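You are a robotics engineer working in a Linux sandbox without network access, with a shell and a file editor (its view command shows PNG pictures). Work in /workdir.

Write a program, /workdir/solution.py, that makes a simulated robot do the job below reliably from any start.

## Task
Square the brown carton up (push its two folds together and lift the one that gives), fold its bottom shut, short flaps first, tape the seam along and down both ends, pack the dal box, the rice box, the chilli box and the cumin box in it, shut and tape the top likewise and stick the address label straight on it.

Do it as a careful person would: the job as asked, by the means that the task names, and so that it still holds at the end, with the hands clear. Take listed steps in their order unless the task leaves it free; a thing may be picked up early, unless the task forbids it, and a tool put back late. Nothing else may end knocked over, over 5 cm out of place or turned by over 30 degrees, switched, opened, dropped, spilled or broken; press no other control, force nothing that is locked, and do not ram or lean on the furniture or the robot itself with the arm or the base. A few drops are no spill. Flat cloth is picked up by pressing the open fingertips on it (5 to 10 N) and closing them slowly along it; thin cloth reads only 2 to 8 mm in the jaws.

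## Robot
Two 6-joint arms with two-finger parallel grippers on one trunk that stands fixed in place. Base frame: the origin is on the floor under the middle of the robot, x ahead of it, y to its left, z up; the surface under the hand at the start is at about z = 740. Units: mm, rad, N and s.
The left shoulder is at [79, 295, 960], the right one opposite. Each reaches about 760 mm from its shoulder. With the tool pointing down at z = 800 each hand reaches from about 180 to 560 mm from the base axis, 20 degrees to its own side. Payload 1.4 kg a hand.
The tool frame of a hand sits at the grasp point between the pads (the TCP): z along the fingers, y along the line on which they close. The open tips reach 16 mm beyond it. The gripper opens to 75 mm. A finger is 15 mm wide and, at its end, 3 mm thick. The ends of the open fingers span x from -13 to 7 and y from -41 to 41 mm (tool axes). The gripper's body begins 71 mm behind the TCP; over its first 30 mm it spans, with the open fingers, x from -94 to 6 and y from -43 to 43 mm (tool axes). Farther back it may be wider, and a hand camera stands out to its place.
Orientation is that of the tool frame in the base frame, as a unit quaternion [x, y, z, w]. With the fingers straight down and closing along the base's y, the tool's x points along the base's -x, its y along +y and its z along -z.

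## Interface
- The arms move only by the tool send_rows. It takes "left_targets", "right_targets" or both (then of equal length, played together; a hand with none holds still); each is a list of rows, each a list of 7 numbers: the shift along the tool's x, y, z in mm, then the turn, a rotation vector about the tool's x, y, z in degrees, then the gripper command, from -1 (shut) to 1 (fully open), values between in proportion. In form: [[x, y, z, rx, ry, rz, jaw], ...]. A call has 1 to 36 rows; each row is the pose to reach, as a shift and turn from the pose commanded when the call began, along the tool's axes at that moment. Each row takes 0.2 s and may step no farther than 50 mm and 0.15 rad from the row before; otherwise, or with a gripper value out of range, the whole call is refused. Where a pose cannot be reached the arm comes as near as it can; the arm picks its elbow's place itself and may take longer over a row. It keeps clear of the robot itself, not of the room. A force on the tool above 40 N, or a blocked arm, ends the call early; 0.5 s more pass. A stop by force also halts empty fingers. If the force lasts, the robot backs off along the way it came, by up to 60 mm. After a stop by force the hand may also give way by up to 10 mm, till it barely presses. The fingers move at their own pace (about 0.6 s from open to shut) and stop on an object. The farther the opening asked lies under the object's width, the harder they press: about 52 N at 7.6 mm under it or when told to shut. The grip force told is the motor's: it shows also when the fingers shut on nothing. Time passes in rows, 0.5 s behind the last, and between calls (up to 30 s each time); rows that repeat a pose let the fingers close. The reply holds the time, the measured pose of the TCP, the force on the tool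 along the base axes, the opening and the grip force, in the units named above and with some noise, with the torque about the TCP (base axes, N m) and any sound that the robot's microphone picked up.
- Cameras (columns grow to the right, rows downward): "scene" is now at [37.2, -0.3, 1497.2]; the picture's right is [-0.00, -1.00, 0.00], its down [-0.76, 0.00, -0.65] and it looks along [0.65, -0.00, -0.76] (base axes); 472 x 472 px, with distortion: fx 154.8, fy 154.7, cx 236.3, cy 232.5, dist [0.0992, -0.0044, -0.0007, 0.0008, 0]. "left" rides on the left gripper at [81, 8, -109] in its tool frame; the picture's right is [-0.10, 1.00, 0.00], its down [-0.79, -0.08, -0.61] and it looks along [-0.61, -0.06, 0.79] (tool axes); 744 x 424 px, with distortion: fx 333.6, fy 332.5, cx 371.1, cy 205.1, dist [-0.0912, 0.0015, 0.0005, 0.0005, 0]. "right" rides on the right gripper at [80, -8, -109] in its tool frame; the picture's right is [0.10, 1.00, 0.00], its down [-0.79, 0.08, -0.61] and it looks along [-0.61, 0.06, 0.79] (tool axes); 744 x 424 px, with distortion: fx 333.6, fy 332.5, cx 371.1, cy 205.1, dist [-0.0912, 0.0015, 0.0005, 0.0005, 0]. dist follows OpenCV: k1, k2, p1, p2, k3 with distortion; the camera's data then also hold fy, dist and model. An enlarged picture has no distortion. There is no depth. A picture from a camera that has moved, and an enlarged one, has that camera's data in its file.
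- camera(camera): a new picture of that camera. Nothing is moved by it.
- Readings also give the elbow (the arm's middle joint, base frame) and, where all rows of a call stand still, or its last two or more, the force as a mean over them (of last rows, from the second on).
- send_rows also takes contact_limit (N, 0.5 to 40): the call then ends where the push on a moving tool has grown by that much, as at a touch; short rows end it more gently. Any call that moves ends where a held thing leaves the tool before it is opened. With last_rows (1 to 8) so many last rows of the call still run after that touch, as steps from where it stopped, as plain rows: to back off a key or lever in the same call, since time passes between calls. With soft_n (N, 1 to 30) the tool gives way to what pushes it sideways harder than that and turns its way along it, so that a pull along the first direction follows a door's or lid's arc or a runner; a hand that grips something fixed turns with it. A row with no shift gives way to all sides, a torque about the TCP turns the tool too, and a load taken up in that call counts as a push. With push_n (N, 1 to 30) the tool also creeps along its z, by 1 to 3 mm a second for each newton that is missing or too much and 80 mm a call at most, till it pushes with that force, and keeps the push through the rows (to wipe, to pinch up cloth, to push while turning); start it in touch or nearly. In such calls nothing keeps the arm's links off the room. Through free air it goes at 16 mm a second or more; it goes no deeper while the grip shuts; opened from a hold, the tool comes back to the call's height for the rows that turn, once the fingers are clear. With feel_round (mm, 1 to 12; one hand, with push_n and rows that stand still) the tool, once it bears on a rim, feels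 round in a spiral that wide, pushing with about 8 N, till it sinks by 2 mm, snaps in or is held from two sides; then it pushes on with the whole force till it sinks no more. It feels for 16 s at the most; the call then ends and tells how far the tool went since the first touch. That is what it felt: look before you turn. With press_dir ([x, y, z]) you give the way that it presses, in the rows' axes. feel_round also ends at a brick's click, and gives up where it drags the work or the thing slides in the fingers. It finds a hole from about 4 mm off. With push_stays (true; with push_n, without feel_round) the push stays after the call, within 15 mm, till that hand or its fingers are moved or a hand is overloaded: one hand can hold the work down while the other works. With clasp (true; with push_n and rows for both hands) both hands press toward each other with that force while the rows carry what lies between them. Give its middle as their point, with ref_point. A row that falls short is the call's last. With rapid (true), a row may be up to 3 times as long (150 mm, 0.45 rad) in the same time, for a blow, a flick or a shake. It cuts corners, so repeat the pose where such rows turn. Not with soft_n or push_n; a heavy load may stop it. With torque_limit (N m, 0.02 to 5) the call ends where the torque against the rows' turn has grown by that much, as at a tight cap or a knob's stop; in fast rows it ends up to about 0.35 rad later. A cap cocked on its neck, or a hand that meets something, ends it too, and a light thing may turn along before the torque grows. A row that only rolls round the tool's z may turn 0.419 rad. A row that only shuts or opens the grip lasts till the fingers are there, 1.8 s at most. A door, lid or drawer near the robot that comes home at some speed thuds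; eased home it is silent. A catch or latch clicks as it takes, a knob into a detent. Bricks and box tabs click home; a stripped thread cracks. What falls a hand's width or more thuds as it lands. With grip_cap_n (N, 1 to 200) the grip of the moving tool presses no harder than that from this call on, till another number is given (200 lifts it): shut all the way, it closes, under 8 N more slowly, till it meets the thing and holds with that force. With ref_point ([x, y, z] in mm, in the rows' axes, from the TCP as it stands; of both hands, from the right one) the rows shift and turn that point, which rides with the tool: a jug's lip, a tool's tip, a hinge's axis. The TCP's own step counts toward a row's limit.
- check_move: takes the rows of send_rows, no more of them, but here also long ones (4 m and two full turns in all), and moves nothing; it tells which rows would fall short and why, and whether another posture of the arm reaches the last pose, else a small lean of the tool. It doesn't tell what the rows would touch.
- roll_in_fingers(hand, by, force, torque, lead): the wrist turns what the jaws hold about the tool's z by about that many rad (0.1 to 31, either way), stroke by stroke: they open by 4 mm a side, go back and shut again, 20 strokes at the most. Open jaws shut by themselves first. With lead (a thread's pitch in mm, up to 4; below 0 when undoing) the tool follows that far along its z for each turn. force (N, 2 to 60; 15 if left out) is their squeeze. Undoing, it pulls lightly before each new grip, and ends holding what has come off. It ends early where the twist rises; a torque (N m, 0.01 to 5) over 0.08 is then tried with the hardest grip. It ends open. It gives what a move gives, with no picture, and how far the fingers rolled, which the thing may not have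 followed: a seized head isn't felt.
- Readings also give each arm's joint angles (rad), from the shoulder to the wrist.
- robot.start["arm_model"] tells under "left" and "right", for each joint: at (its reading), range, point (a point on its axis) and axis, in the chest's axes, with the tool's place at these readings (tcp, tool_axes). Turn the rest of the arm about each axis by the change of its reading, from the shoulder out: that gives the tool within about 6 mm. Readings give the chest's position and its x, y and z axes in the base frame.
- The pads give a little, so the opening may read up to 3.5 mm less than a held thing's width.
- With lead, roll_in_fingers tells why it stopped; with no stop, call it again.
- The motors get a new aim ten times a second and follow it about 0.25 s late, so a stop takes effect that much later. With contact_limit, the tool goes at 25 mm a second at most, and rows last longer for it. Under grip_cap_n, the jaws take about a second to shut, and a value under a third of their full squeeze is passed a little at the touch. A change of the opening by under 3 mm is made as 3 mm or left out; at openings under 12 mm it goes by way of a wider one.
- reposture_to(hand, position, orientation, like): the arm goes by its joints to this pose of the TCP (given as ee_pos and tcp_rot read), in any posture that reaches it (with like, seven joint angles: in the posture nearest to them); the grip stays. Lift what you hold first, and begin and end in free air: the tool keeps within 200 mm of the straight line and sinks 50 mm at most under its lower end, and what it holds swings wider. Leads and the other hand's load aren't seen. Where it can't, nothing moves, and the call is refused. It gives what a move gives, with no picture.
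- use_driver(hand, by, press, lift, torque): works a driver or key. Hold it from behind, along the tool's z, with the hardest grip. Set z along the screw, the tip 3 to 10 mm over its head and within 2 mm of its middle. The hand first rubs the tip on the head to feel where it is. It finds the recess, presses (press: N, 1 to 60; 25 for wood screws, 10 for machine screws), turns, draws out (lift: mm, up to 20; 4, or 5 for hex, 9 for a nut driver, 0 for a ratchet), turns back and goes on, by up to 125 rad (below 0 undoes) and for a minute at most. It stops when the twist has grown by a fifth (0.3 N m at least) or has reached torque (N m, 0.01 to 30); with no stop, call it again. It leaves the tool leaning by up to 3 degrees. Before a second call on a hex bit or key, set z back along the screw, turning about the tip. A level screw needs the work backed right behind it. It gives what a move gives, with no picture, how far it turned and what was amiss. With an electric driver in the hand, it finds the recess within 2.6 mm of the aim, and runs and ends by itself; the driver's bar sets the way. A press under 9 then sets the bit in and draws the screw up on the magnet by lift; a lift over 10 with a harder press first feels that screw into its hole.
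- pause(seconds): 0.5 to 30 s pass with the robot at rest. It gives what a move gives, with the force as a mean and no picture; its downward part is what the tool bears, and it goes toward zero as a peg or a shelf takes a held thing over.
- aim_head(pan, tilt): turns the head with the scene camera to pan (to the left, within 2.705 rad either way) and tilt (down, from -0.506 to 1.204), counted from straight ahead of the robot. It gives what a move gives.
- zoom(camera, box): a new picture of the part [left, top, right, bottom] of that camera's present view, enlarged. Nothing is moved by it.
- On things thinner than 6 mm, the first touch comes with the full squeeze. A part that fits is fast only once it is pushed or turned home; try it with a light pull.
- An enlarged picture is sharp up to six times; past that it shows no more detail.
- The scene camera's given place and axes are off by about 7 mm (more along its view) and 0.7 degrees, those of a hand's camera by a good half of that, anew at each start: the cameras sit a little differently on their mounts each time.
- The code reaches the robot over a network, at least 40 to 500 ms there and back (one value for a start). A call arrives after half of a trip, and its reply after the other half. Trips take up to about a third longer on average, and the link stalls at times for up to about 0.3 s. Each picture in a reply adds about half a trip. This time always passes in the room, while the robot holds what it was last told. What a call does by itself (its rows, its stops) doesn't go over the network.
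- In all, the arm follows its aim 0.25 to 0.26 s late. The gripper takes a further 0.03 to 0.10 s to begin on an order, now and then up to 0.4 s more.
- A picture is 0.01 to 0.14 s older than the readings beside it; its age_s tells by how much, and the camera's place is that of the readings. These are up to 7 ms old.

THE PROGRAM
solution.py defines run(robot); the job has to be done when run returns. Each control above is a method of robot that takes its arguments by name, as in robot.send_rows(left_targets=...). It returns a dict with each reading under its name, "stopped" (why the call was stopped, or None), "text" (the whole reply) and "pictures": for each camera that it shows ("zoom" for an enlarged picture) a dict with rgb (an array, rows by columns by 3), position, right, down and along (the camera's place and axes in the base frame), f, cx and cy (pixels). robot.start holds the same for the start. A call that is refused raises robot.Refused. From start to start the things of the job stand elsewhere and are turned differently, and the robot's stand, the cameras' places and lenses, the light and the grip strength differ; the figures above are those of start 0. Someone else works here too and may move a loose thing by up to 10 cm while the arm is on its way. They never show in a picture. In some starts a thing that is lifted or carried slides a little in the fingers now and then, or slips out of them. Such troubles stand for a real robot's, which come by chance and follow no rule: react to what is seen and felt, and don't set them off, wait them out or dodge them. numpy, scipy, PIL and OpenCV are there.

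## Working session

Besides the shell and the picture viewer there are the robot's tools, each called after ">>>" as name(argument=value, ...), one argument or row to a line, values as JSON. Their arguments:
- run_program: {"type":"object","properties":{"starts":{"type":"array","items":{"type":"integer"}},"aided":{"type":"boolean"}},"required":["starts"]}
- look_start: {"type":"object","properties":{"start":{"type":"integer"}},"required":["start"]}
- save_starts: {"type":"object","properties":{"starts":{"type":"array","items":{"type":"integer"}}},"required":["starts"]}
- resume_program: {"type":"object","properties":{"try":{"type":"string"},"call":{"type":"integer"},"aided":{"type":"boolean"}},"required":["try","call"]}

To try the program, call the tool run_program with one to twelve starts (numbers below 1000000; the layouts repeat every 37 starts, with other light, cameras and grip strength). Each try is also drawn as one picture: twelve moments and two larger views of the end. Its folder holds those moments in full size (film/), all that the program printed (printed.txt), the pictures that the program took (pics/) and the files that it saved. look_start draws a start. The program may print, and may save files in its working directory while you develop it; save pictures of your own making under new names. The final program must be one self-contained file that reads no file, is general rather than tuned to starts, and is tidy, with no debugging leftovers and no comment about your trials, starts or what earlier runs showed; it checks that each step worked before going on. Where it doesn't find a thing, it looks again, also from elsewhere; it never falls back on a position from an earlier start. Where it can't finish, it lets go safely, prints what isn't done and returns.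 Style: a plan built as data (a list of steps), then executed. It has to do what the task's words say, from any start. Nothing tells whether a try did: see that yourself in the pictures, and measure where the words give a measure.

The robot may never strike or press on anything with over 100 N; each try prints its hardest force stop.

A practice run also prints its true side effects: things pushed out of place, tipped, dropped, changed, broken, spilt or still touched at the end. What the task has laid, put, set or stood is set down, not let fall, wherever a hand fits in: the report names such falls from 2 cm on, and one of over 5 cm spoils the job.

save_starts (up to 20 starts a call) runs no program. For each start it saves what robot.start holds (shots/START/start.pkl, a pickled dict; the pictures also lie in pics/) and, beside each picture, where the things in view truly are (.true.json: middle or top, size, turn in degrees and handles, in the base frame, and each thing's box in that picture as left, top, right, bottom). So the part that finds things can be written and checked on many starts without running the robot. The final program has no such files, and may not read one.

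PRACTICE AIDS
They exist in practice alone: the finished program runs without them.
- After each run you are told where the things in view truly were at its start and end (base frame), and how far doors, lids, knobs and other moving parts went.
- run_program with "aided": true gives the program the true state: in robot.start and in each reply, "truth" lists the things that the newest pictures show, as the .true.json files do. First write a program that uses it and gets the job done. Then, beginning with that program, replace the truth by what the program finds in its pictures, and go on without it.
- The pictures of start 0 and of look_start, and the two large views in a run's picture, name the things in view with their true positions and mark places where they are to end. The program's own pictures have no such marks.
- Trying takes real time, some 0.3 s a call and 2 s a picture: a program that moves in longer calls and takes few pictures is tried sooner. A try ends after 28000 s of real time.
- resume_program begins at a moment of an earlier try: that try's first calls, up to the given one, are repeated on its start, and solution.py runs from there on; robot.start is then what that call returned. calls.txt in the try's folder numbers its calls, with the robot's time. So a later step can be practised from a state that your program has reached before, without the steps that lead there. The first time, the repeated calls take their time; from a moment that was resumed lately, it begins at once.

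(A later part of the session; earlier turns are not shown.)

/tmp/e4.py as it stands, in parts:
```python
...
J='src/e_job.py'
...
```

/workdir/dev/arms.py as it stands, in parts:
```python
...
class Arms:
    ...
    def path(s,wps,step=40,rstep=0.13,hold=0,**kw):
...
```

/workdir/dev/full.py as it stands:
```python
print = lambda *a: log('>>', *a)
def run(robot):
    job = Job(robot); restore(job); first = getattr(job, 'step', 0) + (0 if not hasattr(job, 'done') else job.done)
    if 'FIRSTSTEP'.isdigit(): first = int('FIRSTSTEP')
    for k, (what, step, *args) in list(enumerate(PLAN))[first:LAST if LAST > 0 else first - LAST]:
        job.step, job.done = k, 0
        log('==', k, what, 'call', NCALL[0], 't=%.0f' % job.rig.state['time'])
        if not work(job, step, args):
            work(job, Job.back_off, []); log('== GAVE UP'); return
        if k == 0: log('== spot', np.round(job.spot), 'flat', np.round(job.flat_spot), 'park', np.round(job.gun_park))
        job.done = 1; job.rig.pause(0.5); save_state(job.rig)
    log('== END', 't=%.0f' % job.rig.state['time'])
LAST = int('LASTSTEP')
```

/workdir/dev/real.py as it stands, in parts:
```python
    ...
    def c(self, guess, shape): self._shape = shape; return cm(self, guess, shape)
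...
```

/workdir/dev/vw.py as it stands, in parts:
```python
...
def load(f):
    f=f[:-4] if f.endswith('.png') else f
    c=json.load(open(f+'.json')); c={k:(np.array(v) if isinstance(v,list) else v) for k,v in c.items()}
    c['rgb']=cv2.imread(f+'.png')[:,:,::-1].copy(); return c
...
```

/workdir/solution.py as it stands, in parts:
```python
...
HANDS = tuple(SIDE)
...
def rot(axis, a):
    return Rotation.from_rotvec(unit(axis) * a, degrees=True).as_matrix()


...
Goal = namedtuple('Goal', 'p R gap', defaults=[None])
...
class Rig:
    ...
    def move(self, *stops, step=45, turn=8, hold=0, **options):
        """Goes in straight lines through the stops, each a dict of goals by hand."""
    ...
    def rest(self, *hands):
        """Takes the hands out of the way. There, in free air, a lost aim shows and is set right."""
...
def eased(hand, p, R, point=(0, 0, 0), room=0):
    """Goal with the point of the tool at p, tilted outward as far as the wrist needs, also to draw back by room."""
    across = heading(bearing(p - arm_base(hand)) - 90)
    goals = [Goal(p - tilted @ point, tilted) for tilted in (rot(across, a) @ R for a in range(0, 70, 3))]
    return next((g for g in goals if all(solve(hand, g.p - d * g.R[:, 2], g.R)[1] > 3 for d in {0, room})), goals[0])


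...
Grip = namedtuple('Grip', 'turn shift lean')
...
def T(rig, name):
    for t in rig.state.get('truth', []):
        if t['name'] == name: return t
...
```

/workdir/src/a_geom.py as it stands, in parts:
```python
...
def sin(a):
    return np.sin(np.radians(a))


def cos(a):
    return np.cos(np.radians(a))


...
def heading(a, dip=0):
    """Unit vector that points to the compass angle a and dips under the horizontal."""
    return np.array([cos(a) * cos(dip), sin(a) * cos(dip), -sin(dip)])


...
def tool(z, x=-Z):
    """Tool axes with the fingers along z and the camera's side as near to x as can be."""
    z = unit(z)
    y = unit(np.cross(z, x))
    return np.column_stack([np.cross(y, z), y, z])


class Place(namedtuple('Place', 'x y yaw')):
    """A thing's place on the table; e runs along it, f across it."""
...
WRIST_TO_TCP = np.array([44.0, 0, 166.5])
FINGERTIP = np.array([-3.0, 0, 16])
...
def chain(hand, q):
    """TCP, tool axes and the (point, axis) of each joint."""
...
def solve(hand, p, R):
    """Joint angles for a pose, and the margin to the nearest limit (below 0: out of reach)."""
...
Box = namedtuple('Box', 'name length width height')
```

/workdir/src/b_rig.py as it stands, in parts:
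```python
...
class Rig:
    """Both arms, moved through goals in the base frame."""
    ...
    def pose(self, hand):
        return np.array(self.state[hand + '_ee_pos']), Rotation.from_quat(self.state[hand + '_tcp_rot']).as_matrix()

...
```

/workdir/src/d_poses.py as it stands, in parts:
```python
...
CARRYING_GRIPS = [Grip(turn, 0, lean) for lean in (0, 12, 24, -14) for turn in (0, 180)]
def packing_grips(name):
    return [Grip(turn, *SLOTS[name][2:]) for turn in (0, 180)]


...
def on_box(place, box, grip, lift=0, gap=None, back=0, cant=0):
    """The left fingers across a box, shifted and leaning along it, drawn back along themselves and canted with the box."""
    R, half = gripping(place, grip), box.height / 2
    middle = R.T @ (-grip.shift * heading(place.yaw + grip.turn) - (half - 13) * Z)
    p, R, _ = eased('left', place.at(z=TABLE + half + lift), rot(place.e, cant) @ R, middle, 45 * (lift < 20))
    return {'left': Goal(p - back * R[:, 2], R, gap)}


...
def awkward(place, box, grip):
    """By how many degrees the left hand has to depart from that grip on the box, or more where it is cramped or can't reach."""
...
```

View /workdir/v/a.png

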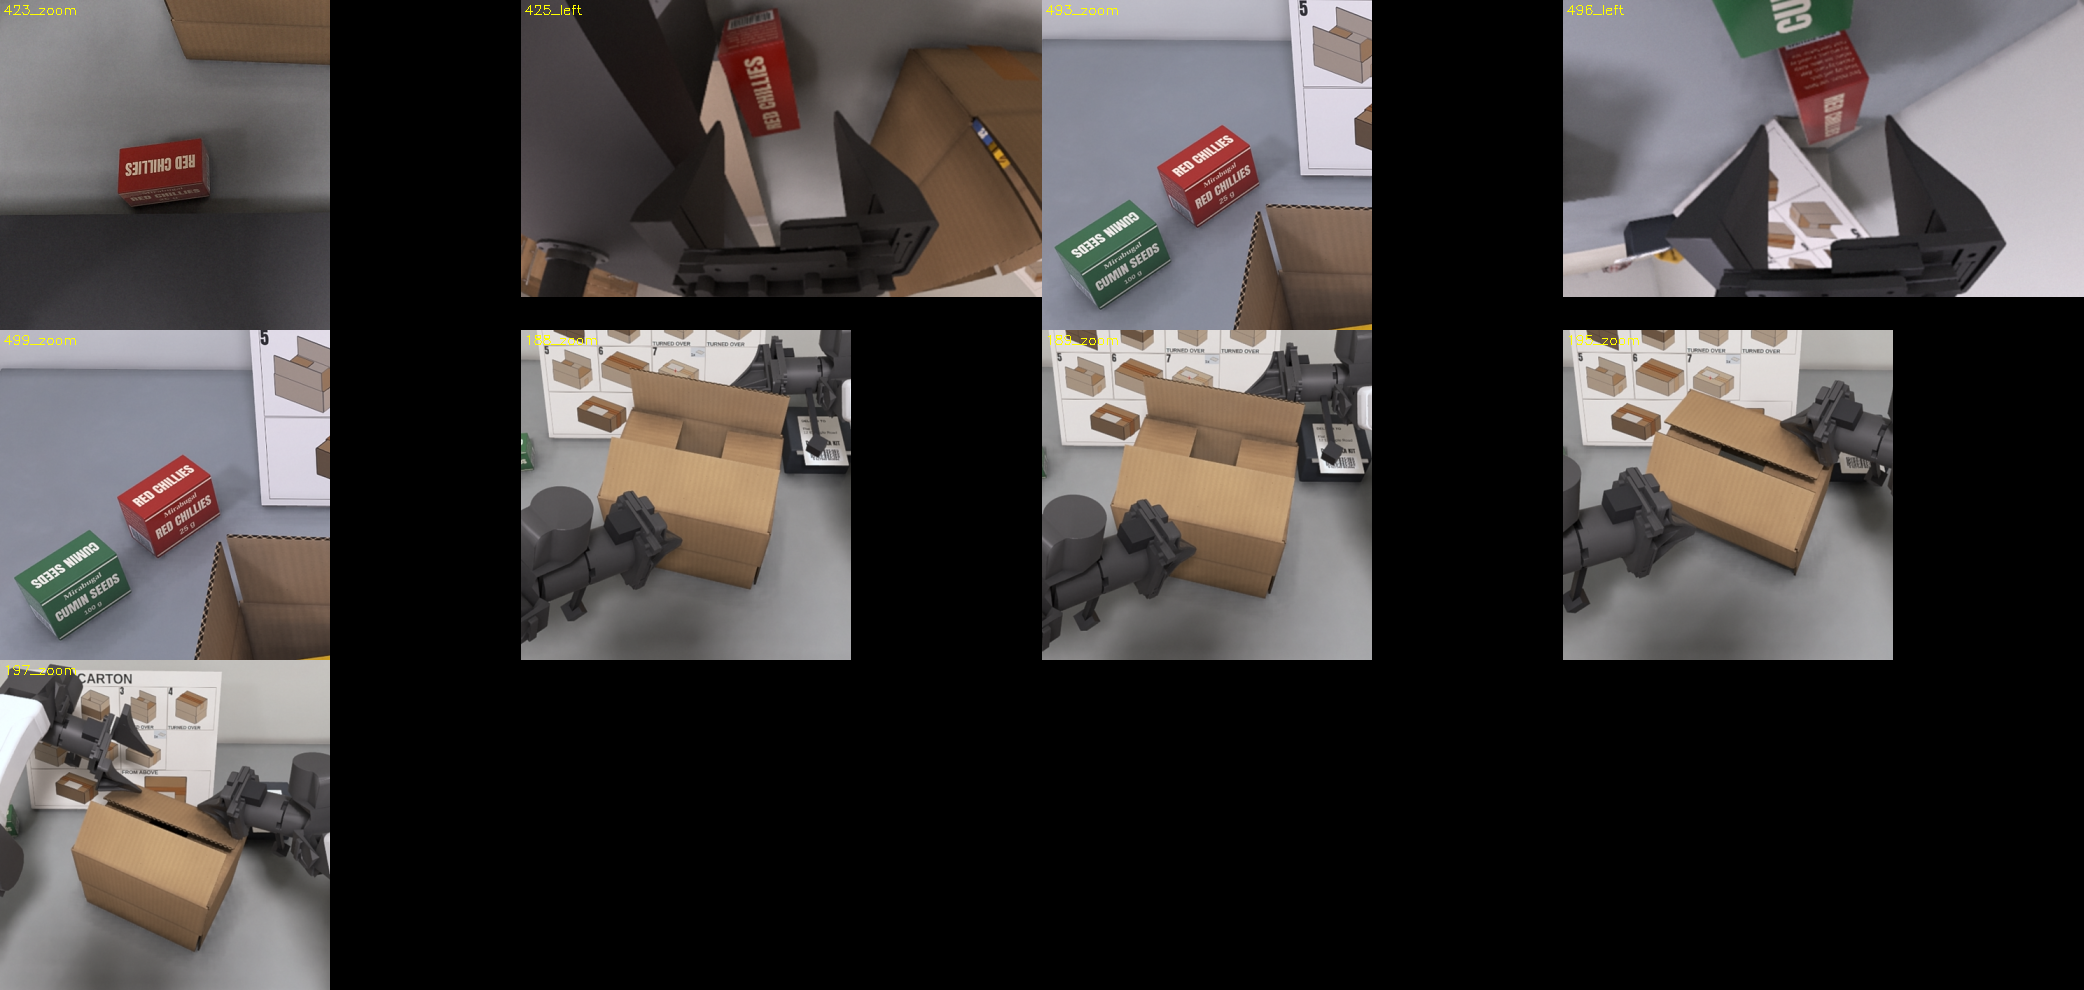

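```bash
cd /workdir; cat dev/cal.py | head -30; grep -n "spot" dev/full.py dev/real.py dev/dbg.py | cut -c1-200 | head; ls shots | wc -l; python3 - <<'E'
import json,glob
for n in range(37):
    L={}
    for f in glob.glob(f'/workdir/shots/{n}/pics/*scene*.true.json')+glob.glob(f'/workdir/shots/{n}/*scene*.true.json'):
        d=json.load(open(f))
        if n==26: print(str(d)[-700:])
E
ls shots/26 shots/26/pics 2>/dev/null | head
```

```text
exec(open('dev/lab.py').read())
import time
def calib(views,ms):
    model=CARTON['flat'][0]
    def miss(x): 
        parts=model.parts(Place(*x[6:9]))
        return np.concatenate([robust(Lens(v.picture,x[:6]).outside(m.outline,parts)+x[9],tol)/3 for v,m in zip(views,ms)]+[x[:6]/[.4,.4,.4,4,4,6],[(x[9]-.5)/.3]])
    x=np.r_[np.zeros(6),ms[0].place,.5]
    for tol in (20,5,1.5): x=least_squares(miss,x).x
    return x
def tplace(d,shape,yaw):
    t=d['truth'].get('brown carton inside')
    if t is None: return None
    p=Place(*t['top'][:2],yaw+wrap(t['yaw']-yaw,180))
    return p.moved(t=44.5) if shape in('flat','tube','lying') else p
def show(v,m,mask,size=300):
    rgb=np.exp(v.colour[...,:1]+v.grey[0])*np.ones(3); im=np.ascontiguousarray(np.uint8(np.clip(rgb*(1-.5*v.dark[...,None])*np.where(mask[...,None],[1.2,.8,.5],1),0,255)))
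    if m.score:
        for part in m.model.parts(m.place,*m.joints): cv2.polylines(im,[cv2.convexHull(np.int32(np.clip(v.project(part),-9999,9999)))],True,(0,255,255),1)
        for p in m.outline.astype(int): im[p[1],p[0]]=(255,0,255)
    return cv2.resize(im,None,fx=size/im.shape[0],fy=size/im.shape[0],interpolation=cv2.INTER_AREA)
dev/full.py:10:        if k == 0: log('== spot', np.round(job.spot), 'flat', np.round(job.flat_spot), 'park', np.round(job.gun_park))
dev/real.py:32:            if n or JOB[0].spot: log('   search', n, z, hand)
dev/dbg.py:42:    if JOB[0].spot is not None and not os.path.exists('rooms.pkl'): pickle.dump((E.edges.free, E.fixed.free, E.wide), open('rooms.pkl', 'wb'))
37
ton left top flap', 'centre': [436.0, 150.0, 749.0], 'handles': [[471.0, 154.0, 749.0]], 'moves': 'turns', 'axis': [-0.14, 0.99, -0.03], 'pivot': [394.0, 144.0, 749.0], 'now': 0.0, 'shut_open': [90.0, 0.0], 'box': [215, 213, 246, 229]}, {'name': 'brown carton back top flap', 'centre': [469.0, -53.0, 752.0], 'handles': [[503.0, -48.0, 752.0]], 'moves': 'turns', 'axis': [-0.14, 0.99, 0.0], 'pivot': [426.0, -59.0, 752.0], 'now': 0.0, 'shut_open': [90.0, 0.0], 'box': [248, 217, 293, 233]}, {'name': 'red tape gun', 'centre': [375.0, -252.0, 769.0], 'size': [307.0, 125.0, 58.0], 'yaw': 8.0, 'tilt': 0, 'foot_top_z': [740.0, 798.0], 'handles': [[285.0, -283.0, 769.0]], 'box': [295, 227, 323, 283]}]}
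shots/26:
pics
start.pkl

shots/26/pics:
000_left.json
000_left.png
000_left.true.json
000_right.json
000_right.png
```

```bash
cd /workdir; python3 - <<'E'
import glob,re,os
sp={}
for d in sorted(glob.glob('runs/1[01]*_start*'),key=lambda d:int(d[5:8])):
    f=d+'/dbg.txt'
    if not os.path.exists(f): continue
    t=open(f).read(); m=re.search(r'== spot \[([^]]*)\]',t)
    if m:
        n=int(d.split('start')[1]); sp.setdefault(n%37,[]).append((d[5:8],' '.join(x.rstrip('.') for x in m.group(1).split()),'GAVE' in t, len(re.findall('^== \d',t,re.M))))
for k in range(37):
    v=sp.get(k,[]); print(k, v[-1][1] if v else None, ' '.join('%s%s'%(r,'x' if g else '' if n>=26 else '~') for r,_,g,n in v))
E
```

```text
0 449 27 91 105
1 448 41 93 105x 109x 114x 115
2 448 41 93 105
3 449 27 91 105
4 449 27 91 114
5 449 27 91 105x 109
6 449 27 91 105
7 449 27 91 109x
8 419 25 91 104x 105
9 449 27 91 109
10 449 -27 83 109
11 420 0 87 109x 114x 115x
12 449 27 91 109
13 449 -27 83 109
14 448 41 93 109
15 448 41 93 109
16 448 41 93 114x 115
17 448 41 93 114
18 448 41 93 114 115
19 449 27 91 114
20 448 41 93 104x 105x 114x 115x
21 449 27 91 104 115
22 450 14 89 114
23 449 -27 83 104x 105
24 450 14 89 114
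25 449 27 91 104x 105x 109
26 397 47 95 104 115x
27 428 39 93 114
28 449 27 91 115
29 449 -27 83 104 115
30 None 
31 449 27 91 115
32 449 27 91 115
33 449 -27 83 104
34 None 
35 420 13 89 104
36 449 27 91 115<stdin>:8: SyntaxWarning: invalid escape sequence '\d'
```

```bash
cd /workdir; cat src/a_geom.py src/b_rig.py > solution.py; cat >> solution.py <<'E'

def run(robot):
    rig=Rig(robot)
    p0,R0=rig.pose('left')
    def probe(name,tip,R,d=-X):
        rows=[[*map(float,R0.T@(tip+5*k*d-R@FINGERTIP-p0)),*map(float,Rotation.from_matrix(R0.T@R).as_rotvec(degrees=True)),1.0] for k in range(36)]
        try: t=robot.check_move(left_targets=rows)['text']
        except robot.Refused as e: t='refused '+str(e)
        m=re.search(r'rows? (\d+)[^:]*: ([a-z0-9\' ]+)',t)
        if not m: print(name,tip,'free',t[:100]); return
        k=int(m.group(1))-1; q=tip+5*k*d; w=q-R@FINGERTIP-R@WRIST_TO_TCP
        print(name,'k',k,'tip',q.round(),'wrist',w.round(),m.group(2)[:32],solve('left',q-R@FINGERTIP,R)[1].round())
        if not hasattr(probe,'n'): probe.n=1; print(t[:900])
    for y in (0,150,300):
        for z in (760,820,880):
            probe('down camY',np.array([300.,y,z]),tool(-Z,-Y))
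            probe('down cam-X',np.array([330.,y,z]),tool(-Z,-X))
    for y in (-30,30,120,210):
        for z in (800,835,870,905,940,980):
            probe('near',np.array([370.,y,z]),tool(heading(-43,15)))
E
```

```text
(no output)
```

>>> run_program(
  starts=[0],
  aided=true,
)

```text
start 0: the program ran to its end; ended at 3 s after 42 calls; force stops 0; side effects: none; picture: runs/116_start0/film.png
truly, at the start (base frame, mm): dal box middle [422.0, 170.0, 773.0], turned 120.0 degrees; brown carton inside top [420.0, -44.0, 828.0], turned -83.0 degrees; rice box middle [521.0, 297.0, 773.0], turned 52.0 degrees; chilli box middle [383.0, 316.0, 770.0], turned 91.0 degrees; cumin box middle [666.0, 181.0, 770.0], turned -6.0 degrees; address label middle [777.0, -377.0, 815.0], turned -111.0 degrees; brown carton front bottom flap middle [371.0, -51.0, 742.0], turned to 0.0 degrees (shut 90.0, open 0.0); brown carton left bottom flap middle [371.0, -15.0, 749.0], turned to 0.0 degrees (shut 90.0, open 0.0); brown carton back bottom flap middle [393.0, -219.0, 752.0], turned to 0.0 degrees (shut 90.0, open 0.0); brown carton left wall middle [460.0, -4.0, 749.0], turned to 2.0 degrees (shut 90.0, open 0.0); brown carton back wall middle [486.0, -207.0, 752.0], turned to 178.0 degrees (shut 90.0, open 0.0); brown carton front top flap middle [557.0, -27.0, 742.0], turned to 0.0 degrees (shut 90.0, open 0.0); brown carton left top flap middle [549.0, 7.0, 749.0], turned to 0.0 degrees (shut 90.0, open 0.0); brown carton back top flap middle [579.0, -196.0, 752.0], turned to 0.0 degrees (shut 90.0, open 0.0)
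truly, at the end (base frame, mm): dal box middle [422.0, 170.0, 773.0], turned 120.0 degrees; brown carton inside top [420.0, -44.0, 828.0], turned -83.0 degrees; rice box middle [521.0, 297.0, 773.0], turned 52.0 degrees; chilli box middle [383.0, 316.0, 770.0], turned 91.0 degrees; cumin box middle [666.0, 181.0, 770.0], turned -6.0 degrees; address label middle [777.0, -377.0, 815.0], turned -111.0 degrees; brown carton front bottom flap middle [371.0, -51.0, 742.0], turned to 0.0 degrees (shut 90.0, open 0.0); brown carton left bottom flap middle [371.0, -15.0, 749.0], turned to 0.0 degrees (shut 90.0, open 0.0); brown carton back bottom flap middle [393.0, -219.0, 752.0], turned to 0.0 degrees (shut 90.0, open 0.0); brown carton left wall middle [460.0, -4.0, 749.0], turned to 2.0 degrees (shut 90.0, open 0.0); brown carton back wall middle [486.0, -207.0, 752.0], turned to 178.0 degrees (shut 90.0, open 0.0); brown carton front top flap middle [557.0, -27.0, 742.0], turned to 0.0 degrees (shut 90.0, open 0.0); brown carton left top flap middle [549.0, 7.0, 749.0], turned to 0.0 degrees (shut 90.0, open 0.0); brown carton back top flap middle [579.0, -196.0, 752.0], turned to 0.0 degrees (shut 90.0, open 0.0)
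truly, parts that move: brown carton front bottom flap turns from 90 (shut) to 0 (open) degrees: 0 at the start, 0 to 0 on the way, 0 at the end; brown carton left bottom flap turns from 90 (shut) to 0 (open) degrees: 0 at the start, 0 to 0 on the way, 0 at the end; brown carton back bottom flap turns from 90 (shut) to 0 (open) degrees: 0 at the start, 0 to 0 on the way, 0 at the end; brown carton left wall turns from 90 (shut) to 0 (open) degrees: 2 at the start, 2 to 2 on the way, 2 at the end; brown carton back wall turns from 90 (shut) to 0 (open) degrees: 178 at the start, 178 to 178 on the way, 178 at the end; brown carton front top flap turns from 90 (shut) to 0 (open) degrees: 0 at the start, 0 to 0 on the way, 0 at the end; brown carton left top flap turns from 90 (shut) to 0 (open) degrees: 0 at the start, 0 to 0 on the way, 0 at the end; brown carton back top flap turns from 90 (shut) to 0 (open) degrees: 0 at the start, 0 to 0 on the way, 0 at the end
very row is in reach
down camY k 16 tip [220. 300. 760.] wrist [220. 341. 942.] the arm would meet the robot's b 16.0
down cam-X k 26 tip [200. 300. 760.] wrist [241. 300. 942.] the arm would meet the robot's b 20.0
down camY k 18 tip [210. 300. 820.] wrist [ 210.  341. 1002.] the arm would meet the robot's b 22.0
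down cam-X k 21 tip [225. 300. 820.] wrist [ 266.  300. 1002.] the arm would meet the robot's b 31.0
down camY k 23 tip [185. 300. 880.] wrist [ 185.  341. 1062.] the arm would meet the robot's b 23.0
down cam-X k 23 tip [215. 300. 880.] wrist [ 256.  300. 1062.] the arm would meet the robot's b 30.0
near k 11 tip [315. -30. 800.] wrist [194.  83. 887.] joint 4 at its end  -3.0
near k 19 tip [275. -30. 835.] wrist [154.  83. 922.] the arm would meet the robot's b 6.0
near k 17 tip [285. -30. 870.] wrist [164.  83. 957.] the arm would meet the robot's b 15.0
near k 17 tip [285. -30. 905.] wrist [164.  83. 992.] the arm would meet the robot's b 17.0
near [370. -30. 940.] free every row is in reach
near [370. -30. 980.] free every row is in reach
near k 0 tip [370.  30. 800.] wrist [249. 143. 887.] joint 4 at its end  -6.0
near k 12 tip [310.  30. 835.] wrist [189. 143. 922.] joint 4 at its end  -3.0
near k 17 tip [285.  30. 870.] wrist [164. 143. 957.] the arm would meet the robot's b 3.0
near k 17 tip [285.  30. 905.] wrist [164. 143. 992.] the arm would meet the robot's b 6.0
near [370.  30. 940.] free every row is in reach
near [370.  30. 980.] free every row is in reach
near k 0 tip [370. 120. 800.] wrist [249. 233. 887.] joint 4 at its end  -17.0
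near k 1 tip [365. 120. 835.] wrist [244. 233. 922.] joint 4 at its end  -4.0
near k 7 tip [335. 120. 870.] wrist [214. 233. 957.] joint 3 at its end  -1.0
near k 11 tip [315. 120. 905.] wrist [194. 233. 992.] joint 3 at its end  -2.0
near k 31 tip [215. 120. 940.] wrist [  94.  233. 1027.] the arm would meet the robot's b 1.0
near k 33 tip [205. 120. 980.] wrist [  84.  233. 1067.] the arm would meet the robot's b 9.0
near k 0 tip [370. 210. 800.] wrist [249. 323. 887.] joint 4 at its end  -10.0
near k 5 tip [345. 210. 835.] wrist [224. 323. 922.] joint 3 -2.0
near k 6 tip [340. 210. 870.] wrist [219. 323. 957.] joint 3 at its end  -2.0
near k 11 tip [315. 210. 905.] wrist [194. 323. 992.] joint 3 at its end  -2.0
near k 28 tip [230. 210. 940.] wrist [ 109.  323. 1027.] the arm would meet the robot's b 3.0
near k 26 tip [240. 210. 980.] wrist [ 119.  323. 1067.] the arm would meet the robot's b 11.0
```

```bash
cd /workdir; cat runs/116_start0/printed.txt | sed -E 's/\. / /g; s/\.\]/]/g; s/ +/ /g' | cut -c1-400
```

```text
down camY k 0 tip [300 0 760] wrist [300 41 942] joint 6 at its end -19.0
left hand would fall short: row 1, 2, 3, 4, 5, 6, 7, 8, 9, 10, 11, 12, 13, 14, 15, 16, 17, 18, 19, 20, 21, 22, 23, 24, 25, 26, 27, 28, 29, 30, 31, 32, 33, 34, 35, 36 (row 1: joint 6 at its end (1 is at the shoulder); short by 46.0 mm and 0.244 rad; no clear posture reaches the last pose from here)
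down cam-X k 14 tip [260 0 760] wrist [301 0 942] the arm would meet the other arm 49.0
down camY k 0 tip [300 0 820] wrist [ 300 41 1002] joint 6 at its end -19.0
down cam-X k 0 tip [330 0 820] wrist [ 371 0 1002] the arm would meet the other arm 31.0
down camY k 0 tip [300 0 880] wrist [ 300 41 1062] joint 6 at its end -19.0
down cam-X k 0 tip [330 0 880] wrist [ 371 0 1062] the arm would meet the other arm 19.0
down camY k 9 tip [255 150 760] wrist [255 191 942] joint 6 at its end -1.0
down cam-X k 32 tip [170 150 760] wrist [211 150 942] the arm would meet the robot's b 27.0
down camY k 9 tip [255 150 820] wrist [ 255 191 1002] joint 6 at its end -1.0
down cam-X k 32 tip [170 150 820] wrist [ 211 150 1002] the arm would meet the robot's b 33.0
down camY k 9 tip [255 150 880] wrist [ 255 191 1062] joint 6 at its end -1.0
down cam-X [330 150 880] free every row is in reach
down camY k 16 tip [220 300 760] wrist [220 341 942] the arm would meet the robot's b 16.0
down cam-X k 26 tip [200 300 760] wrist [241 300 942] the arm would meet the robot's b 20.0
down camY k 18 tip [210 300 820] wrist [ 210 341 1002] the arm would meet the robot's b 22.0
down cam-X k 21 tip [225 300 820] wrist [ 266 300 1002] the arm would meet the robot's b 31.0
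down camY k 23 tip [185 300 880] wrist [ 185 341 1062] the arm would meet the robot's b 23.0
down cam-X k 23 tip [215 300 880] wrist [ 256 300 1062] the arm would meet the robot's b 30.0
near k 11 tip [315 -30 800] wrist [194 83 887] joint 4 at its end -3.0
near k 19 tip [275 -30 835] wrist [154 83 922] the arm would meet the robot's b 6.0
near k 17 tip [285 -30 870] wrist [164 83 957] the arm would meet the robot's b 15.0
near k 17 tip [285 -30 905] wrist [164 83 992] the arm would meet the robot's b 17.0
near [370 -30 940] free every row is in reach
near [370 -30 980] free every row is in reach
near k 0 tip [370 30 800] wrist [249 143 887] joint 4 at its end -6.0
near k 12 tip [310 30 835] wrist [189 143 922] joint 4 at its end -3.0
near k 17 tip [285 30 870] wrist [164 143 957] the arm would meet the robot's b 3.0
near k 17 tip [285 30 905] wrist [164 143 992] the arm would meet the robot's b 6.0
near [370 30 940] free every row is in reach
near [370 30 980] free every row is in reach
near k 0 tip [370 120 800] wrist [249 233 887] joint 4 at its end -17.0
near k 1 tip [365 120 835] wrist [244 233 922] joint 4 at its end -4.0
near k 7 tip [335 120 870] wrist [214 233 957] joint 3 at its end -1.0
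near k 11 tip [315 120 905] wrist [194 233 992] joint 3 at its end -2.0
near k 31 tip [215 120 940] wrist [ 94 233 1027] the arm would meet the robot's b 1.0
near k 33 tip [205 120 980] wrist [ 84 233 1067] the arm would meet the robot's b 9.0
near k 0 tip [370 210 800] wrist [249 323 887] joint 4 at its end -10.0
near k 5 tip [345 210 835] wrist [224 323 922] joint 3 -2.0
near k 6 tip [340 210 870] wrist [219 323 957] joint 3 at its end -2.0
near k 11 tip [315 210 905] wrist [194 323 992] joint 3 at its end -2.0
near k 28 tip [230 210 940] wrist [ 109 323 1027] the arm would meet the robot's b 3.0
near k 26 tip [240 210 980] wrist [ 119 323 1067] the arm would meet the robot's b 11.0
```

```bash
cd /workdir; cat > /tmp/t1.py <<'E'
exec(''.join(open(f).read() for f in sorted(__import__('glob').glob('/workdir/src/*.py'))))
np.set_printoptions(suppress=True,precision=0,linewidth=200)
at=Place(210,149,102); box=Box('chilli',85,45,60)
for g in CARRYING_GRIPS+packing_grips('chilli'):
    G=on_box(at,box,g)['left']; q,m=solve('left',G.p,G.R); _,_,J=chain('left',q)
    print(g, round(awkward(at,box,g)), 'z',(G.R[:,2]*100),'wrist',J[4][0],'fore',J[3][0],'cam',G.p+G.R@[81,8,-109],'body',G.p+G.R@[-90,0,-85],round(m))
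for tip in ([275,-30,835],[285,-30,870],[285,-30,905],[195,-30,940],[285,30,905],[215,120,940],[205,120,980],[230,210,940],[240,210,980]):
    R=tool(heading(-43,15)); p=np.array(tip)-R@FINGERTIP; q,m=solve('left',p,R); _,_,J=chain('left',q)
    print(tip,'wrist',J[4][0],'fore',J[3][0],'cam',p+R@[81,8,-109],q)
E
python3 /tmp/t1.py
```

```text
Grip(turn=0, shift=0, lean=0) 32 z [   0.    0. -100.] wrist [219. 106. 953.] fore [ 219.  106. 1027.] cam [201. 230. 896.] body [229.  61. 872.] 37
Grip(turn=180, shift=0, lean=0) 273 z [   0.    0. -100.] wrist [201. 192. 953.] fore [ 201.  192. 1027.] cam [219.  68. 896.] body [191. 237. 872.] -21
Grip(turn=0, shift=0, lean=12) 39 z [ -4.  20. -98.] wrist [226.  73. 941.] fore [ 234.   62. 1013.] cam [206. 206. 910.] body [232.  46. 851.] 47
Grip(turn=180, shift=0, lean=12) 223 z [  4. -20. -98.] wrist [194. 225. 941.] fore [ 185.  230. 1014.] cam [214.  92. 910.] body [188. 252. 851.] -14
Grip(turn=0, shift=0, lean=24) 42 z [ -8.  40. -91.] wrist [232.  43. 921.] fore [248.  20. 990.] cam [212. 180. 920.] body [234.  35. 828.] 38
Grip(turn=180, shift=0, lean=24) 118 z [  8. -40. -91.] wrist [188. 255. 921.] fore [172. 260. 993.] cam [208. 118. 920.] body [186. 263. 828.] -6
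Grip(turn=0, shift=0, lean=-14) 21 z [  5. -24. -97.] wrist [211. 147. 959.] fore [ 200.  157. 1032.] cam [196. 253. 873.] body [224.  84. 891.] 25
Grip(turn=180, shift=0, lean=-14) 345 z [ -5.  24. -97.] wrist [209. 151. 959.] fore [ 220.  141. 1032.] cam [224.  45. 873.] body [196. 214. 891.] -30
Grip(turn=0, shift=26, lean=-22) 33 z [  8. -37. -93.] wrist [200. 196. 958.] fore [ 183.  208. 1029.] cam [188. 289. 858.] body [215. 124. 900.] 15
Grip(turn=180, shift=26, lean=-22) 433 z [ -8.  37. -93.] wrist [220. 102. 958.] fore [ 236.   83. 1027.] cam [232.   9. 858.] body [205. 174. 900.] -37
[275, -30, 835] wrist [154.  83. 922.] fore [126. 148. 943.] cam [176.  73. 786.] [ 67.  28. 161. -82. 113.   6.]
[285, -30, 870] wrist [164.  83. 957.] fore [133. 147. 977.] cam [186.  73. 821.] [ 64.  15. 160. -68. 111.   6.]
[285, -30, 905] wrist [164.  83. 992.] fore [ 133.  147. 1012.] cam [186.  73. 856.] [ 64.   3. 158. -55. 111.   6.]
[195, -30, 940] wrist [  74.   83. 1027.] fore [  69.  152. 1052.] cam [ 96.  73. 891.] [ 86. -14. 158. -34. 132.  14.]
[285, 30, 905] wrist [164. 143. 992.] fore [ 125.  202. 1011.] cam [186. 133. 856.] [ 57. -10. 169. -54. 103.   4.]
[215, 120, 940] wrist [  94.  233. 1027.] fore [  62.  296. 1047.] cam [116. 223. 891.] [ 63. -83. 174.  15. 109.   5.]
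[205, 120, 980] wrist [  84.  233. 1067.] fore [  60.  300. 1088.] cam [106. 223. 931.] [ 70. -79. 165.  21. 116.   8.]
[230, 210, 940] wrist [ 109.  323. 1027.] fore [  55.  297. 1070.] cam [131. 313. 891.] [-25. -85. 169.  42.  26. -33.]
[240, 210, 980] wrist [ 119.  323. 1067.] fore [  60.  300. 1106.] cam [141. 313. 931.] [-21. -77. 161.  38.  29. -28.]
```

```bash
cd /workdir; cat src/*.py > solution.py; cat >> solution.py <<'E'

def run(robot):
    np.set_printoptions(suppress=True,precision=0,linewidth=200)
    rig=Rig(robot)
    rig.move({h: eased(h, rig.pose(h)[0] + 40 * Z, rig.pose(h)[1]) for h in HANDS}); rig.rest('right')
    p0,R0,_=rig.aim['left']
    def ok(G):
        row=lambda p:[*map(float,R0.T@(p-p0)),*map(float,Rotation.from_matrix(R0.T@G.R).as_rotvec(degrees=True)),1.0]
        t=robot.check_move(left_targets=[row(G.p+[120,0,30]),row(G.p)])['text']
        if 'every row' in t: return '.'
        m=re.search(r'\(row (\d): ([^;]*);',t)
        return ('B' if 'body' in t else 'j' if 'joint' in t else '?')+(m.group(1) if m and m.group(1)=='1' else '')
    box=Box('chilli',85,45,60)
    for at in (Place(210,149,102),Place(225,149,102),Place(240,149,102),Place(210,100,60),Place(230,230,100),Place(230,230,10)):
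        for g in (Grip(0,0,0),Grip(0,0,12),Grip(0,0,-14),Grip(180,0,0)):
            G=on_box(at,box,g)['left']; mid=at.at(z=770)
            print(tuple(at),tuple(g),' '.join(ok(Goal(mid+rot(Y,a)@(G.p-mid),rot(Y,a)@G.R)) for a in (0,5,10,15,20,28)))
    for x in (265,280,295,310):
      for y,z in ((-10,829),(15,829),(40,829),(0,913),(-10,880),(80,880)):
        o=[]
        for dip in (15,28):
          for hd in (-30,-43,-55,-67,-80):
            R=tool(heading(hd,dip)); o.append(ok(Goal(np.array([x,y,z])-R@FINGERTIP,R)))
          o.append('|')
        print(x,y,z,' '.join(o))
E
```

```text
(no output)
```

>>> run_program(
  starts=[0],
  aided=true,
)

```text
start 0: the program ran to its end; ended at 28 s after 386 calls; force stops 0; side effects: none; picture: runs/117_start0/film.png
truly, at the start (base frame, mm): dal box middle [422.0, 170.0, 773.0], turned 120.0 degrees; brown carton inside top [420.0, -44.0, 828.0], turned -83.0 degrees; rice box middle [521.0, 297.0, 773.0], turned 52.0 degrees; chilli box middle [383.0, 316.0, 770.0], turned 91.0 degrees; cumin box middle [666.0, 181.0, 770.0], turned -6.0 degrees; address label middle [777.0, -377.0, 815.0], turned -111.0 degrees; brown carton front bottom flap middle [371.0, -51.0, 742.0], turned to 0.0 degrees (shut 90.0, open 0.0); brown carton left bottom flap middle [371.0, -15.0, 749.0], turned to 0.0 degrees (shut 90.0, open 0.0); brown carton back bottom flap middle [393.0, -219.0, 752.0], turned to 0.0 degrees (shut 90.0, open 0.0); brown carton left wall middle [460.0, -4.0, 749.0], turned to 2.0 degrees (shut 90.0, open 0.0); brown carton back wall middle [486.0, -207.0, 752.0], turned to 178.0 degrees (shut 90.0, open 0.0); brown carton front top flap middle [557.0, -27.0, 742.0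], turned to 0.0 degrees (shut 90.0, open 0.0); brown carton left top flap middle [549.0, 7.0, 749.0], turned to 0.0 degrees (shut 90.0, open 0.0); brown carton back top flap middle [579.0, -196.0, 752.0], turned to 0.0 degrees (shut 90.0, open 0.0)
truly, at the end (base frame, mm): dal box middle [422.0, 170.0, 773.0], turned 120.0 degrees; brown carton inside top [420.0, -44.0, 828.0], turned -83.0 degrees; rice box middle [521.0, 297.0, 773.0], turned 52.0 degrees; chilli box middle [383.0, 316.0, 770.0], turned 91.0 degrees; cumin box middle [666.0, 181.0, 770.0], turned -6.0 degrees; address label middle [777.0, -377.0, 815.0], turned -111.0 degrees; brown carton left bottom flap middle [371.0, -15.0, 749.0], turned to 0.0 degrees (shut 90.0, open 0.0); brown carton left wall middle [460.0, -4.0, 749.0], turned to 2.0 degrees (shut 90.0, open 0.0); brown carton front bottom flap middle [371.0, -51.0, 742.0], turned to 0.0 degrees (shut 90.0, open 0.0); red tape gun middle [538.0, -503.0, 769.0], turned 5.0 degrees; brown carton left top flap middle [549.0, 7.0, 749.0], turned to 0.0 degrees (shut 90.0, open 0.0)
truly, parts that move: brown carton front bottom flap turns from 90 (shut) to 0 (open) degrees: 0 at the start, 0 to 0 on the way, 0 at the end; brown carton left bottom flap turns from 90 (shut) to 0 (open) degrees: 0 at the start, 0 to 0 on the way, 0 at the end; brown carton back bottom flap turns from 90 (shut) to 0 (open) degrees: 0 at the start, 0 to 0 on the way, 0 at the end; brown carton left wall turns from 90 (shut) to 0 (open) degrees: 2 at the start, 2 to 2 on the way, 2 at the end; brown carton back wall turns from 90 (shut) to 0 (open) degrees: 178 at the start, 178 to 178 on the way, 178 at the end; brown carton front top flap turns from 90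 (shut) to 0 (open) degrees: 0 at the start, 0 to 0 on the way, 0 at the end; brown carton left top flap turns from 90 (shut) to 0 (open) degrees: 0 at the start, 0 to 0 on the way, 0 at the end; brown carton back top flap turns from 90 (shut) to 0 (open) degrees: 0 at the start, 0 to 0 on the way, 0 at the end
(210, 149, 102) (0, 0, 0) B B B . . .
(210, 149, 102) (0, 0, 12) B B . . . .
(210, 149, 102) (0, 0, -14) B B B . . .
(210, 149, 102) (180, 0, 0) j1 j1 j1 j1 j1 j
(225, 149, 102) (0, 0, 0) . . . . . .
(225, 149, 102) (0, 0, 12) . . . . . .
(225, 149, 102) (0, 0, -14) B . . . . .
(225, 149, 102) (180, 0, 0) j1 j1 j1 j1 j j
(240, 149, 102) (0, 0, 0) . . . . . .
(240, 149, 102) (0, 0, 12) . . . . . j1
(240, 149, 102) (0, 0, -14) . . . . . .
(240, 149, 102) (180, 0, 0) j1 j1 j1 j j j
(210, 100, 60) (0, 0, 0) B B B B B .
(210, 100, 60) (0, 0, 12) B B B B B B
(210, 100, 60) (0, 0, -14) B B B B . .
(210, 100, 60) (180, 0, 0) B B . . . .
(230, 230, 100) (0, 0, 0) . . . . . .
(230, 230, 100) (0, 0, 12) . . . . . .
(230, 230, 100) (0, 0, -14) . . . . . .
(230, 230, 100) (180, 0, 0) B B . . . .
(230, 230, 10) (0, 0, 0) j1 j1 j1 j1 j1 j1
(230, 230, 10) (0, 0, 12) j1 j1 j1 j1 j1 j1
(230, 230, 10) (0, 0, -14) j1 j1 j1 j1 j1 j1
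(230, 230, 10) (180, 0, 0) . . . . . .
265 -10 829 B B j j . | B B . . . |
265 15 829 B j j j . | B B . . . |
265 40 829 B j j j . | B B . . . |
265 0 913 B B . . . | . . . . . |
265 -10 880 B B . . . | B B . . . |
265 80 880 B j j j . | B B . . . |
280 -10 829 B . j . . | B B . . . |
280 15 829 B j j j . | B B . . . |
280 40 829 B j j j . | B B . . . |
280 0 913 B B . . . | . . . . . |
280 -10 880 B B . . . | B B . . . |
280 80 880 B j j . . | B B . . . |
295 -10 829 . . . . . | B . . . . |
295 15 829 . j j . . | B . . . . |
295 40 829 B j j . . | B . . . . |
295 0 913 B . . . . | . . . . . |
295 -10 880 B . . . . | B . . . . |
295 80 880 B j j . . | B . . . . |
310 -10 829 . . . . . | B . . . . |
310 15 829 . j . . . | B . . . . |
310 40 829 . j j . . | B . . . . |
310 0 913 . . . . . | . . . . . |
310 -10 880 . . . . . | B . . . . |
310 80 880 . . . . . | B . . . . |
```

```bash
cd /workdir; cat runs/117_start0/printed.txt | cut -c1-200; awk '$2>897 && $2<916' runs/115_start94/calls.txt | tr '\n' ';'
```

```text
(210, 149, 102) (0, 0, 0) B B B . . .
(210, 149, 102) (0, 0, 12) B B . . . .
(210, 149, 102) (0, 0, -14) B B B . . .
(210, 149, 102) (180, 0, 0) j1 j1 j1 j1 j1 j
(225, 149, 102) (0, 0, 0) . . . . . .
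(225, 149, 102) (0, 0, 12) . . . . . .
(225, 149, 102) (0, 0, -14) B . . . . .
(225, 149, 102) (180, 0, 0) j1 j1 j1 j1 j j
(240, 149, 102) (0, 0, 0) . . . . . .
(240, 149, 102) (0, 0, 12) . . . . . j1
(240, 149, 102) (0, 0, -14) . . . . . .
(240, 149, 102) (180, 0, 0) j1 j1 j1 j j j
(210, 100, 60) (0, 0, 0) B B B B B .
(210, 100, 60) (0, 0, 12) B B B B B B
(210, 100, 60) (0, 0, -14) B B B B . .
(210, 100, 60) (180, 0, 0) B B . . . .
(230, 230, 100) (0, 0, 0) . . . . . .
(230, 230, 100) (0, 0, 12) . . . . . .
(230, 230, 100) (0, 0, -14) . . . . . .
(230, 230, 100) (180, 0, 0) B B . . . .
(230, 230, 10) (0, 0, 0) j1 j1 j1 j1 j1 j1
(230, 230, 10) (0, 0, 12) j1 j1 j1 j1 j1 j1
(230, 230, 10) (0, 0, -14) j1 j1 j1 j1 j1 j1
(230, 230, 10) (180, 0, 0) . . . . . .
265 -10 829 B B j j . | B B . . . |
265 15 829 B j j j . | B B . . . |
265 40 829 B j j j . | B B . . . |
265 0 913 B B . . . | . . . . . |
265 -10 880 B B . . . | B B . . . |
265 80 880 B j j j . | B B . . . |
280 -10 829 B . j . . | B B . . . |
280 15 829 B j j j . | B B . . . |
280 40 829 B j j j . | B B . . . |
280 0 913 B B . . . | . . . . . |
280 -10 880 B B . . . | B B . . . |
280 80 880 B j j . . | B B . . . |
295 -10 829 . . . . . | B . . . . |
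295 15 829 . j j . . | B . . . . |
295 40 829 B j j . . | B . . . . |
295 0 913 B . . . . | . . . . . |
295 -10 880 B . . . . | B . . . . |
295 80 880 B j j . . | B . . . . |
310 -10 829 . . . . . | B . . . . |
310 15 829 . j . . . | B . . . . |
310 40 829 . j j . . | B . . . . |
310 0 913 . . . . . | . . . . . |
310 -10 880 . . . . . | B . . . . |
310 80 880 . . . . . | B . . . . |
374 898.0 s send_rows;375 898.2 s camera;376 899.6 s send_rows;377 906.1 s send_rows;378 908.2 s send_rows;379 909.2 s send_rows;380 910.3 s send_rows;
```

```bash
cd /workdir; cat dev/lk.py | head -20; grep -n "follow" dev/real.py | cut -c1-250; python3 dev/lk.py 115_start85 carton 392 521 | cut -c1-250; grep -h "follow" runs/11[45]_*/dbg.txt | cut -c1-90; sed -n 1,69p src/bc_models.py | grep -n "CARTON" -A12 | cut -c1-220
```

```text
# lk.py run name t1 t2 ... : recorded looks nearest to those times, with the fit
import sys
exec(open('dev/cal.py').read())
L=[l for l in looks(sys.argv[1]) if sys.argv[2] in l['name']]; ims=[]
for t in map(float,sys.argv[3:]):
    l=min(L,key=lambda l:abs(l['time']-t)); v=View(l['pic'],l['fix'],l['grey']) if l['info'][0]=='scene' or 'label' in l['name'] else View(l['pic']); im=l['pic']['rgb'].copy()
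    if l['name']=='carton':
        m=carton_in(v,l['info'][2],Place(*l['info'][1])); print(round(l['time']),l['info'][2],round(m.score,2),np.round(m.place),np.round(m.joints),'true',np.round(tplace(l,l['info'][2],m.place.yaw) or 0))
        for part in m.model.parts(m.place,*m.joints): cv2.polylines(im,[cv2.convexHull(np.int32(np.clip(v.project(part),-9999,9999)))],True,(0,255,255),1)
        for p in m.outline.astype(int): im[p[1],p[0]]=(255,0,255)
    ims.append(cv2.resize(im,None,fx=380/im.shape[0],fy=380/im.shape[0],interpolation=cv2.INTER_AREA))
tile(ims,min(4,len(ims)))
66:_follow = Eyes.follow
67:def follow(self, guess, shape):
68:    p = _follow(self, guess, shape); record(self.rig, 'carton', ('scene', tuple(guess), shape)); compare(self.rig, 'carton', p, 'follow' + ' KEPT' * (p is guess), shape)
69:    if p is guess: log('   follow kept the guess')
71:Eyes.follow = follow
392 bottom 0.89 [476. -30.  64.] [22. 89. 89. 89. -0. 27.] true [453. -26.  64.]
521 bottom 0.85 [462.  15.  86.] [89. 89. 89. 89.  0. -2.] true [457.   2.  72.]
   ?eye carton bottom follow [478.  12.  85.] err [-4. 17. -0.]
   ?eye carton bottom follow [443.   3.  85.] err [-3.  9. -1.]
   ?eye carton bottom follow [477. -11.  73.] err [ 1. 25.  0.]
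   ?eye carton bottom follow [388. -10.  68.] err [-1. -8. -0.]
   ?eye carton bottom follow [388. -11.  68.] err [-2. -8.  0.]
   ?eye carton bottom follow [476. -30.  64.] err [ 7. 23. -0.]
   ?eye carton bottom follow [413.  16.  89.] err [ -1. -46.  17.]
36:CARTON = {'lying': [Model(lying, [angle]) for angle in ((2, 0.3), (35, 10), (80, 10))],
37-          'stand': [Model(upright(FACE['bottom']), [UP, UP, UP, UP, (shear, 10)]) for shear in (0, -20, 20)],
38-          'bottom ajar': [Model(upright(FACE['bottom']), [UP, UP, *short, LOOSE]) for short in product((DOWN, UP), repeat=2)],
39-          'bottom': [Model(upright(FACE['bottom']), [*long, DOWN, DOWN, RIGID, (2, 5)]) for long in LONG_FLAPS],
40-          'open': [Model(upright(FACE['top']), [UP, UP, UP, UP, RIGID])],
41-          'top': [Model(upright(FACE['top']), [*long, DOWN, DOWN, RIGID]) for long in LONG_FLAPS]}
42:CARTON['top ajar'] = CARTON['open'] + [Model(upright(FACE['top']), [UP, UP, AJAR, AJAR, RIGID])] + CARTON['top']
43-BOX_COLOURS = {'dal': 'yellow', 'rice': 'blue', 'chilli': 'red', 'cumin': 'green'}
44-
45-
46-def cuboid(size, top, spread):
47-    """A block, and its top face, which keeps its colour best. It may seem to lie higher or lower."""
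48-    s, t = np.outer(size[:2], [-0.5, 0.5])
49-    return Model(lambda place, z: [block(place, s, t, (z - size[2], z)), block(place, s, t, (z,))], [(top, spread)], 1)
50-
51-
52-def handle(top, spread, length):
53-    return Model(lambda place, z, long: [block(place, (-long / 2, long / 2), (-10, 10), (z - 32, z))], [(top, spread), length])
54-
```

```bash
cd /workdir; python3 - <<'E'
import glob,re,numpy as np
for side,k in (('bottom',6),('top',18)):
  print(side)
  for d in sorted(glob.glob('runs/11[45]_start*')):
    t=open(d+'/dbg.txt').read(); m=re.search(r'== %d .*?(?=== %d |\Z)'%(k,k+1),t,re.S)
    if not m: continue
    o=[]
    for l in m.group(0).splitlines():
        if l.startswith(('long','far','held')):
            r=re.search(r'r tip\[([^]]*)\]',l); c=re.search(r'i:\(\[(-?\d+),(-?\d+),(\d+)\],(-?\d+)',l)
            if not c: continue
            x,y,z,yaw=map(int,c.groups()); yaw%=180
            if l.startswith('far'):
                p=np.array(r.group(1).split(),float); f=np.array([np.sin(np.radians(yaw)),-np.cos(np.radians(yaw))])
                o.append('far %d,%d,%d z%d t%.0f rz%.0f %s'%(x,y,yaw,z,(p[:2]-[x,y])@f,p[2],' '.join(re.findall(r'b[bt]f:\S+',l))))
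            else: o.append('%s %d,%d,%d'%(l[0],x,y,yaw))
    print(d[7:].replace('_start',':'),'; '.join(o))
E
```

```text
bottom
4:112 l 432,43,82; far 432,35,77 z931 t65 rz952 bbf:72.5; h 416,35,73
4:41 l 458,5,85; far 465,-1,84 z921 t47 rz938 ; h 470,-2,84
4:54 l 435,45,91; far 438,41,95 z921 t35 rz938 ; h 433,38,92
4:55 l 449,47,90; far 449,43,91 z921 t51 rz935 bbf:86.8; h 451,43,91
4:56 l 460,21,85; far 465,17,86 z921 t48 rz937 bbf:85.5; h 461,17,85
4:59 l 438,11,85; far 435,6,86 z921 t53 rz933 ; h 442,6,86
4:61 l 430,14,86; far 439,7,88 z921 t32 rz936 ; h 433,5,86
4:64 l 423,30,85; far 421,25,84 z921 t37 rz930 ; h 414,24,82
4:85 l 437,4,81; far 451,-5,73 z932 t61 rz965 bbf:69.1; h 453,-6,73; h 454,-7,73; h 455,-7,73; l 406,-8,68; far 416,-14,49 z921 t-5 rz956 bbf:68; l 456,-156,64
4:94 l 451,26,87; far 452,17,86 z921 t46 rz937 ; h 449,18,86
5:112 l 433,41,82; far 441,32,70 z921 t45 rz923 ; h 438,33,70
5:53 l 445,49,91; far 451,45,92 z921 t27 rz938 ; h 449,44,92
5:55 l 449,42,88; far 457,43,92 z921 t28 rz933 ; h 455,43,92
5:58 l 434,22,86; far 427,18,90 z921 t36 rz925 ; h 420,16,85
5:63 l 388,51,88; far 395,53,93 z921 t31 rz928 ; h 389,54,92
5:65 l 443,19,86; far 446,20,88 z921 t25 rz932 ; h 442,20,88
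5:66 l 432,-25,77; far 439,-30,79 z921 t28 rz928 ; h 437,-29,79
5:68 l 449,19,88; far 449,16,90 z921 t25 rz934 ; h 447,16,90
5:69 l 451,35,90; far 460,31,91 z921 t28 rz937 ; h 453,29,89
5:73 l 446,22,87; far 451,18,88 z921 t21 rz937 btf:2.5; h 451,18,88
5:85 l 438,-9,77; far 453,-25,64 z932 t63 rz966 bbf:68.2; far 457,2,72 z921 t-9 rz925 
5:94 l 454,23,87; far 460,21,91 z921 t17 rz936 btf:2.8; h 452,21,90
top
4:41 l 452,32,88; far 455,32,90 z748 t23 rz854 ; h 454,31,89
4:54 l 432,54,99; far 431,52,97 z748 t35 rz854 ; h 431,52,97
4:55 l 454,44,92; far 456,47,94 z748 t30 rz850 ; h 453,46,92
4:56 l 465,26,91; far 470,27,93 z748 t25 rz850 ; h 465,26,90
4:59 l 432,15,89; far 432,16,90 z748 t26 rz849 ; h 429,15,88
4:61 l 441,16,93; far 439,16,92 z748 t31 rz852 ; h 439,16,92
4:64 l 424,41,90; far 429,43,92 z748 t26 rz847 ; h 428,43,92
5:112 l 459,47,94; far 457,46,93 z748 t34 rz842 ; h 452,45,90
5:53 l 461,55,97; far 462,55,98 z748 t29 rz854 ; h 461,55,97
5:55 l 459,36,94; far 459,37,95 z748 t31 rz851 ; h 459,37,95; h 459,37,95; h 457,36,94; far 459,35,94 z748 t17 rz892 btf:50.4; h 466,33,97
5:58 l 456,44,97; far 455,41,94 z748 t35 rz844 ; h 454,41,94; h 453,40,94
5:63 l 367,63,94; l 398,61,92; far 400,61,93 z748 t51 rz856 btf:72.9
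5:65 l 452,25,90; far 455,26,91 z748 t25 rz849 ; h 449,24,88
5:66 l 434,-30,82; far 436,-29,83 z748 t29 rz844 ; h 433,-29,82
5:68 l 455,21,89; far 458,24,91 z748 t26 rz851 ; h 456,22,90
5:69 l 461,49,96; far 463,48,96 z748 t29 rz854 ; h 463,48,96; h 462,47,96
5:73 l 452,32,91; far 454,33,92 z748 t23 rz853 ; h 454,33,92
```

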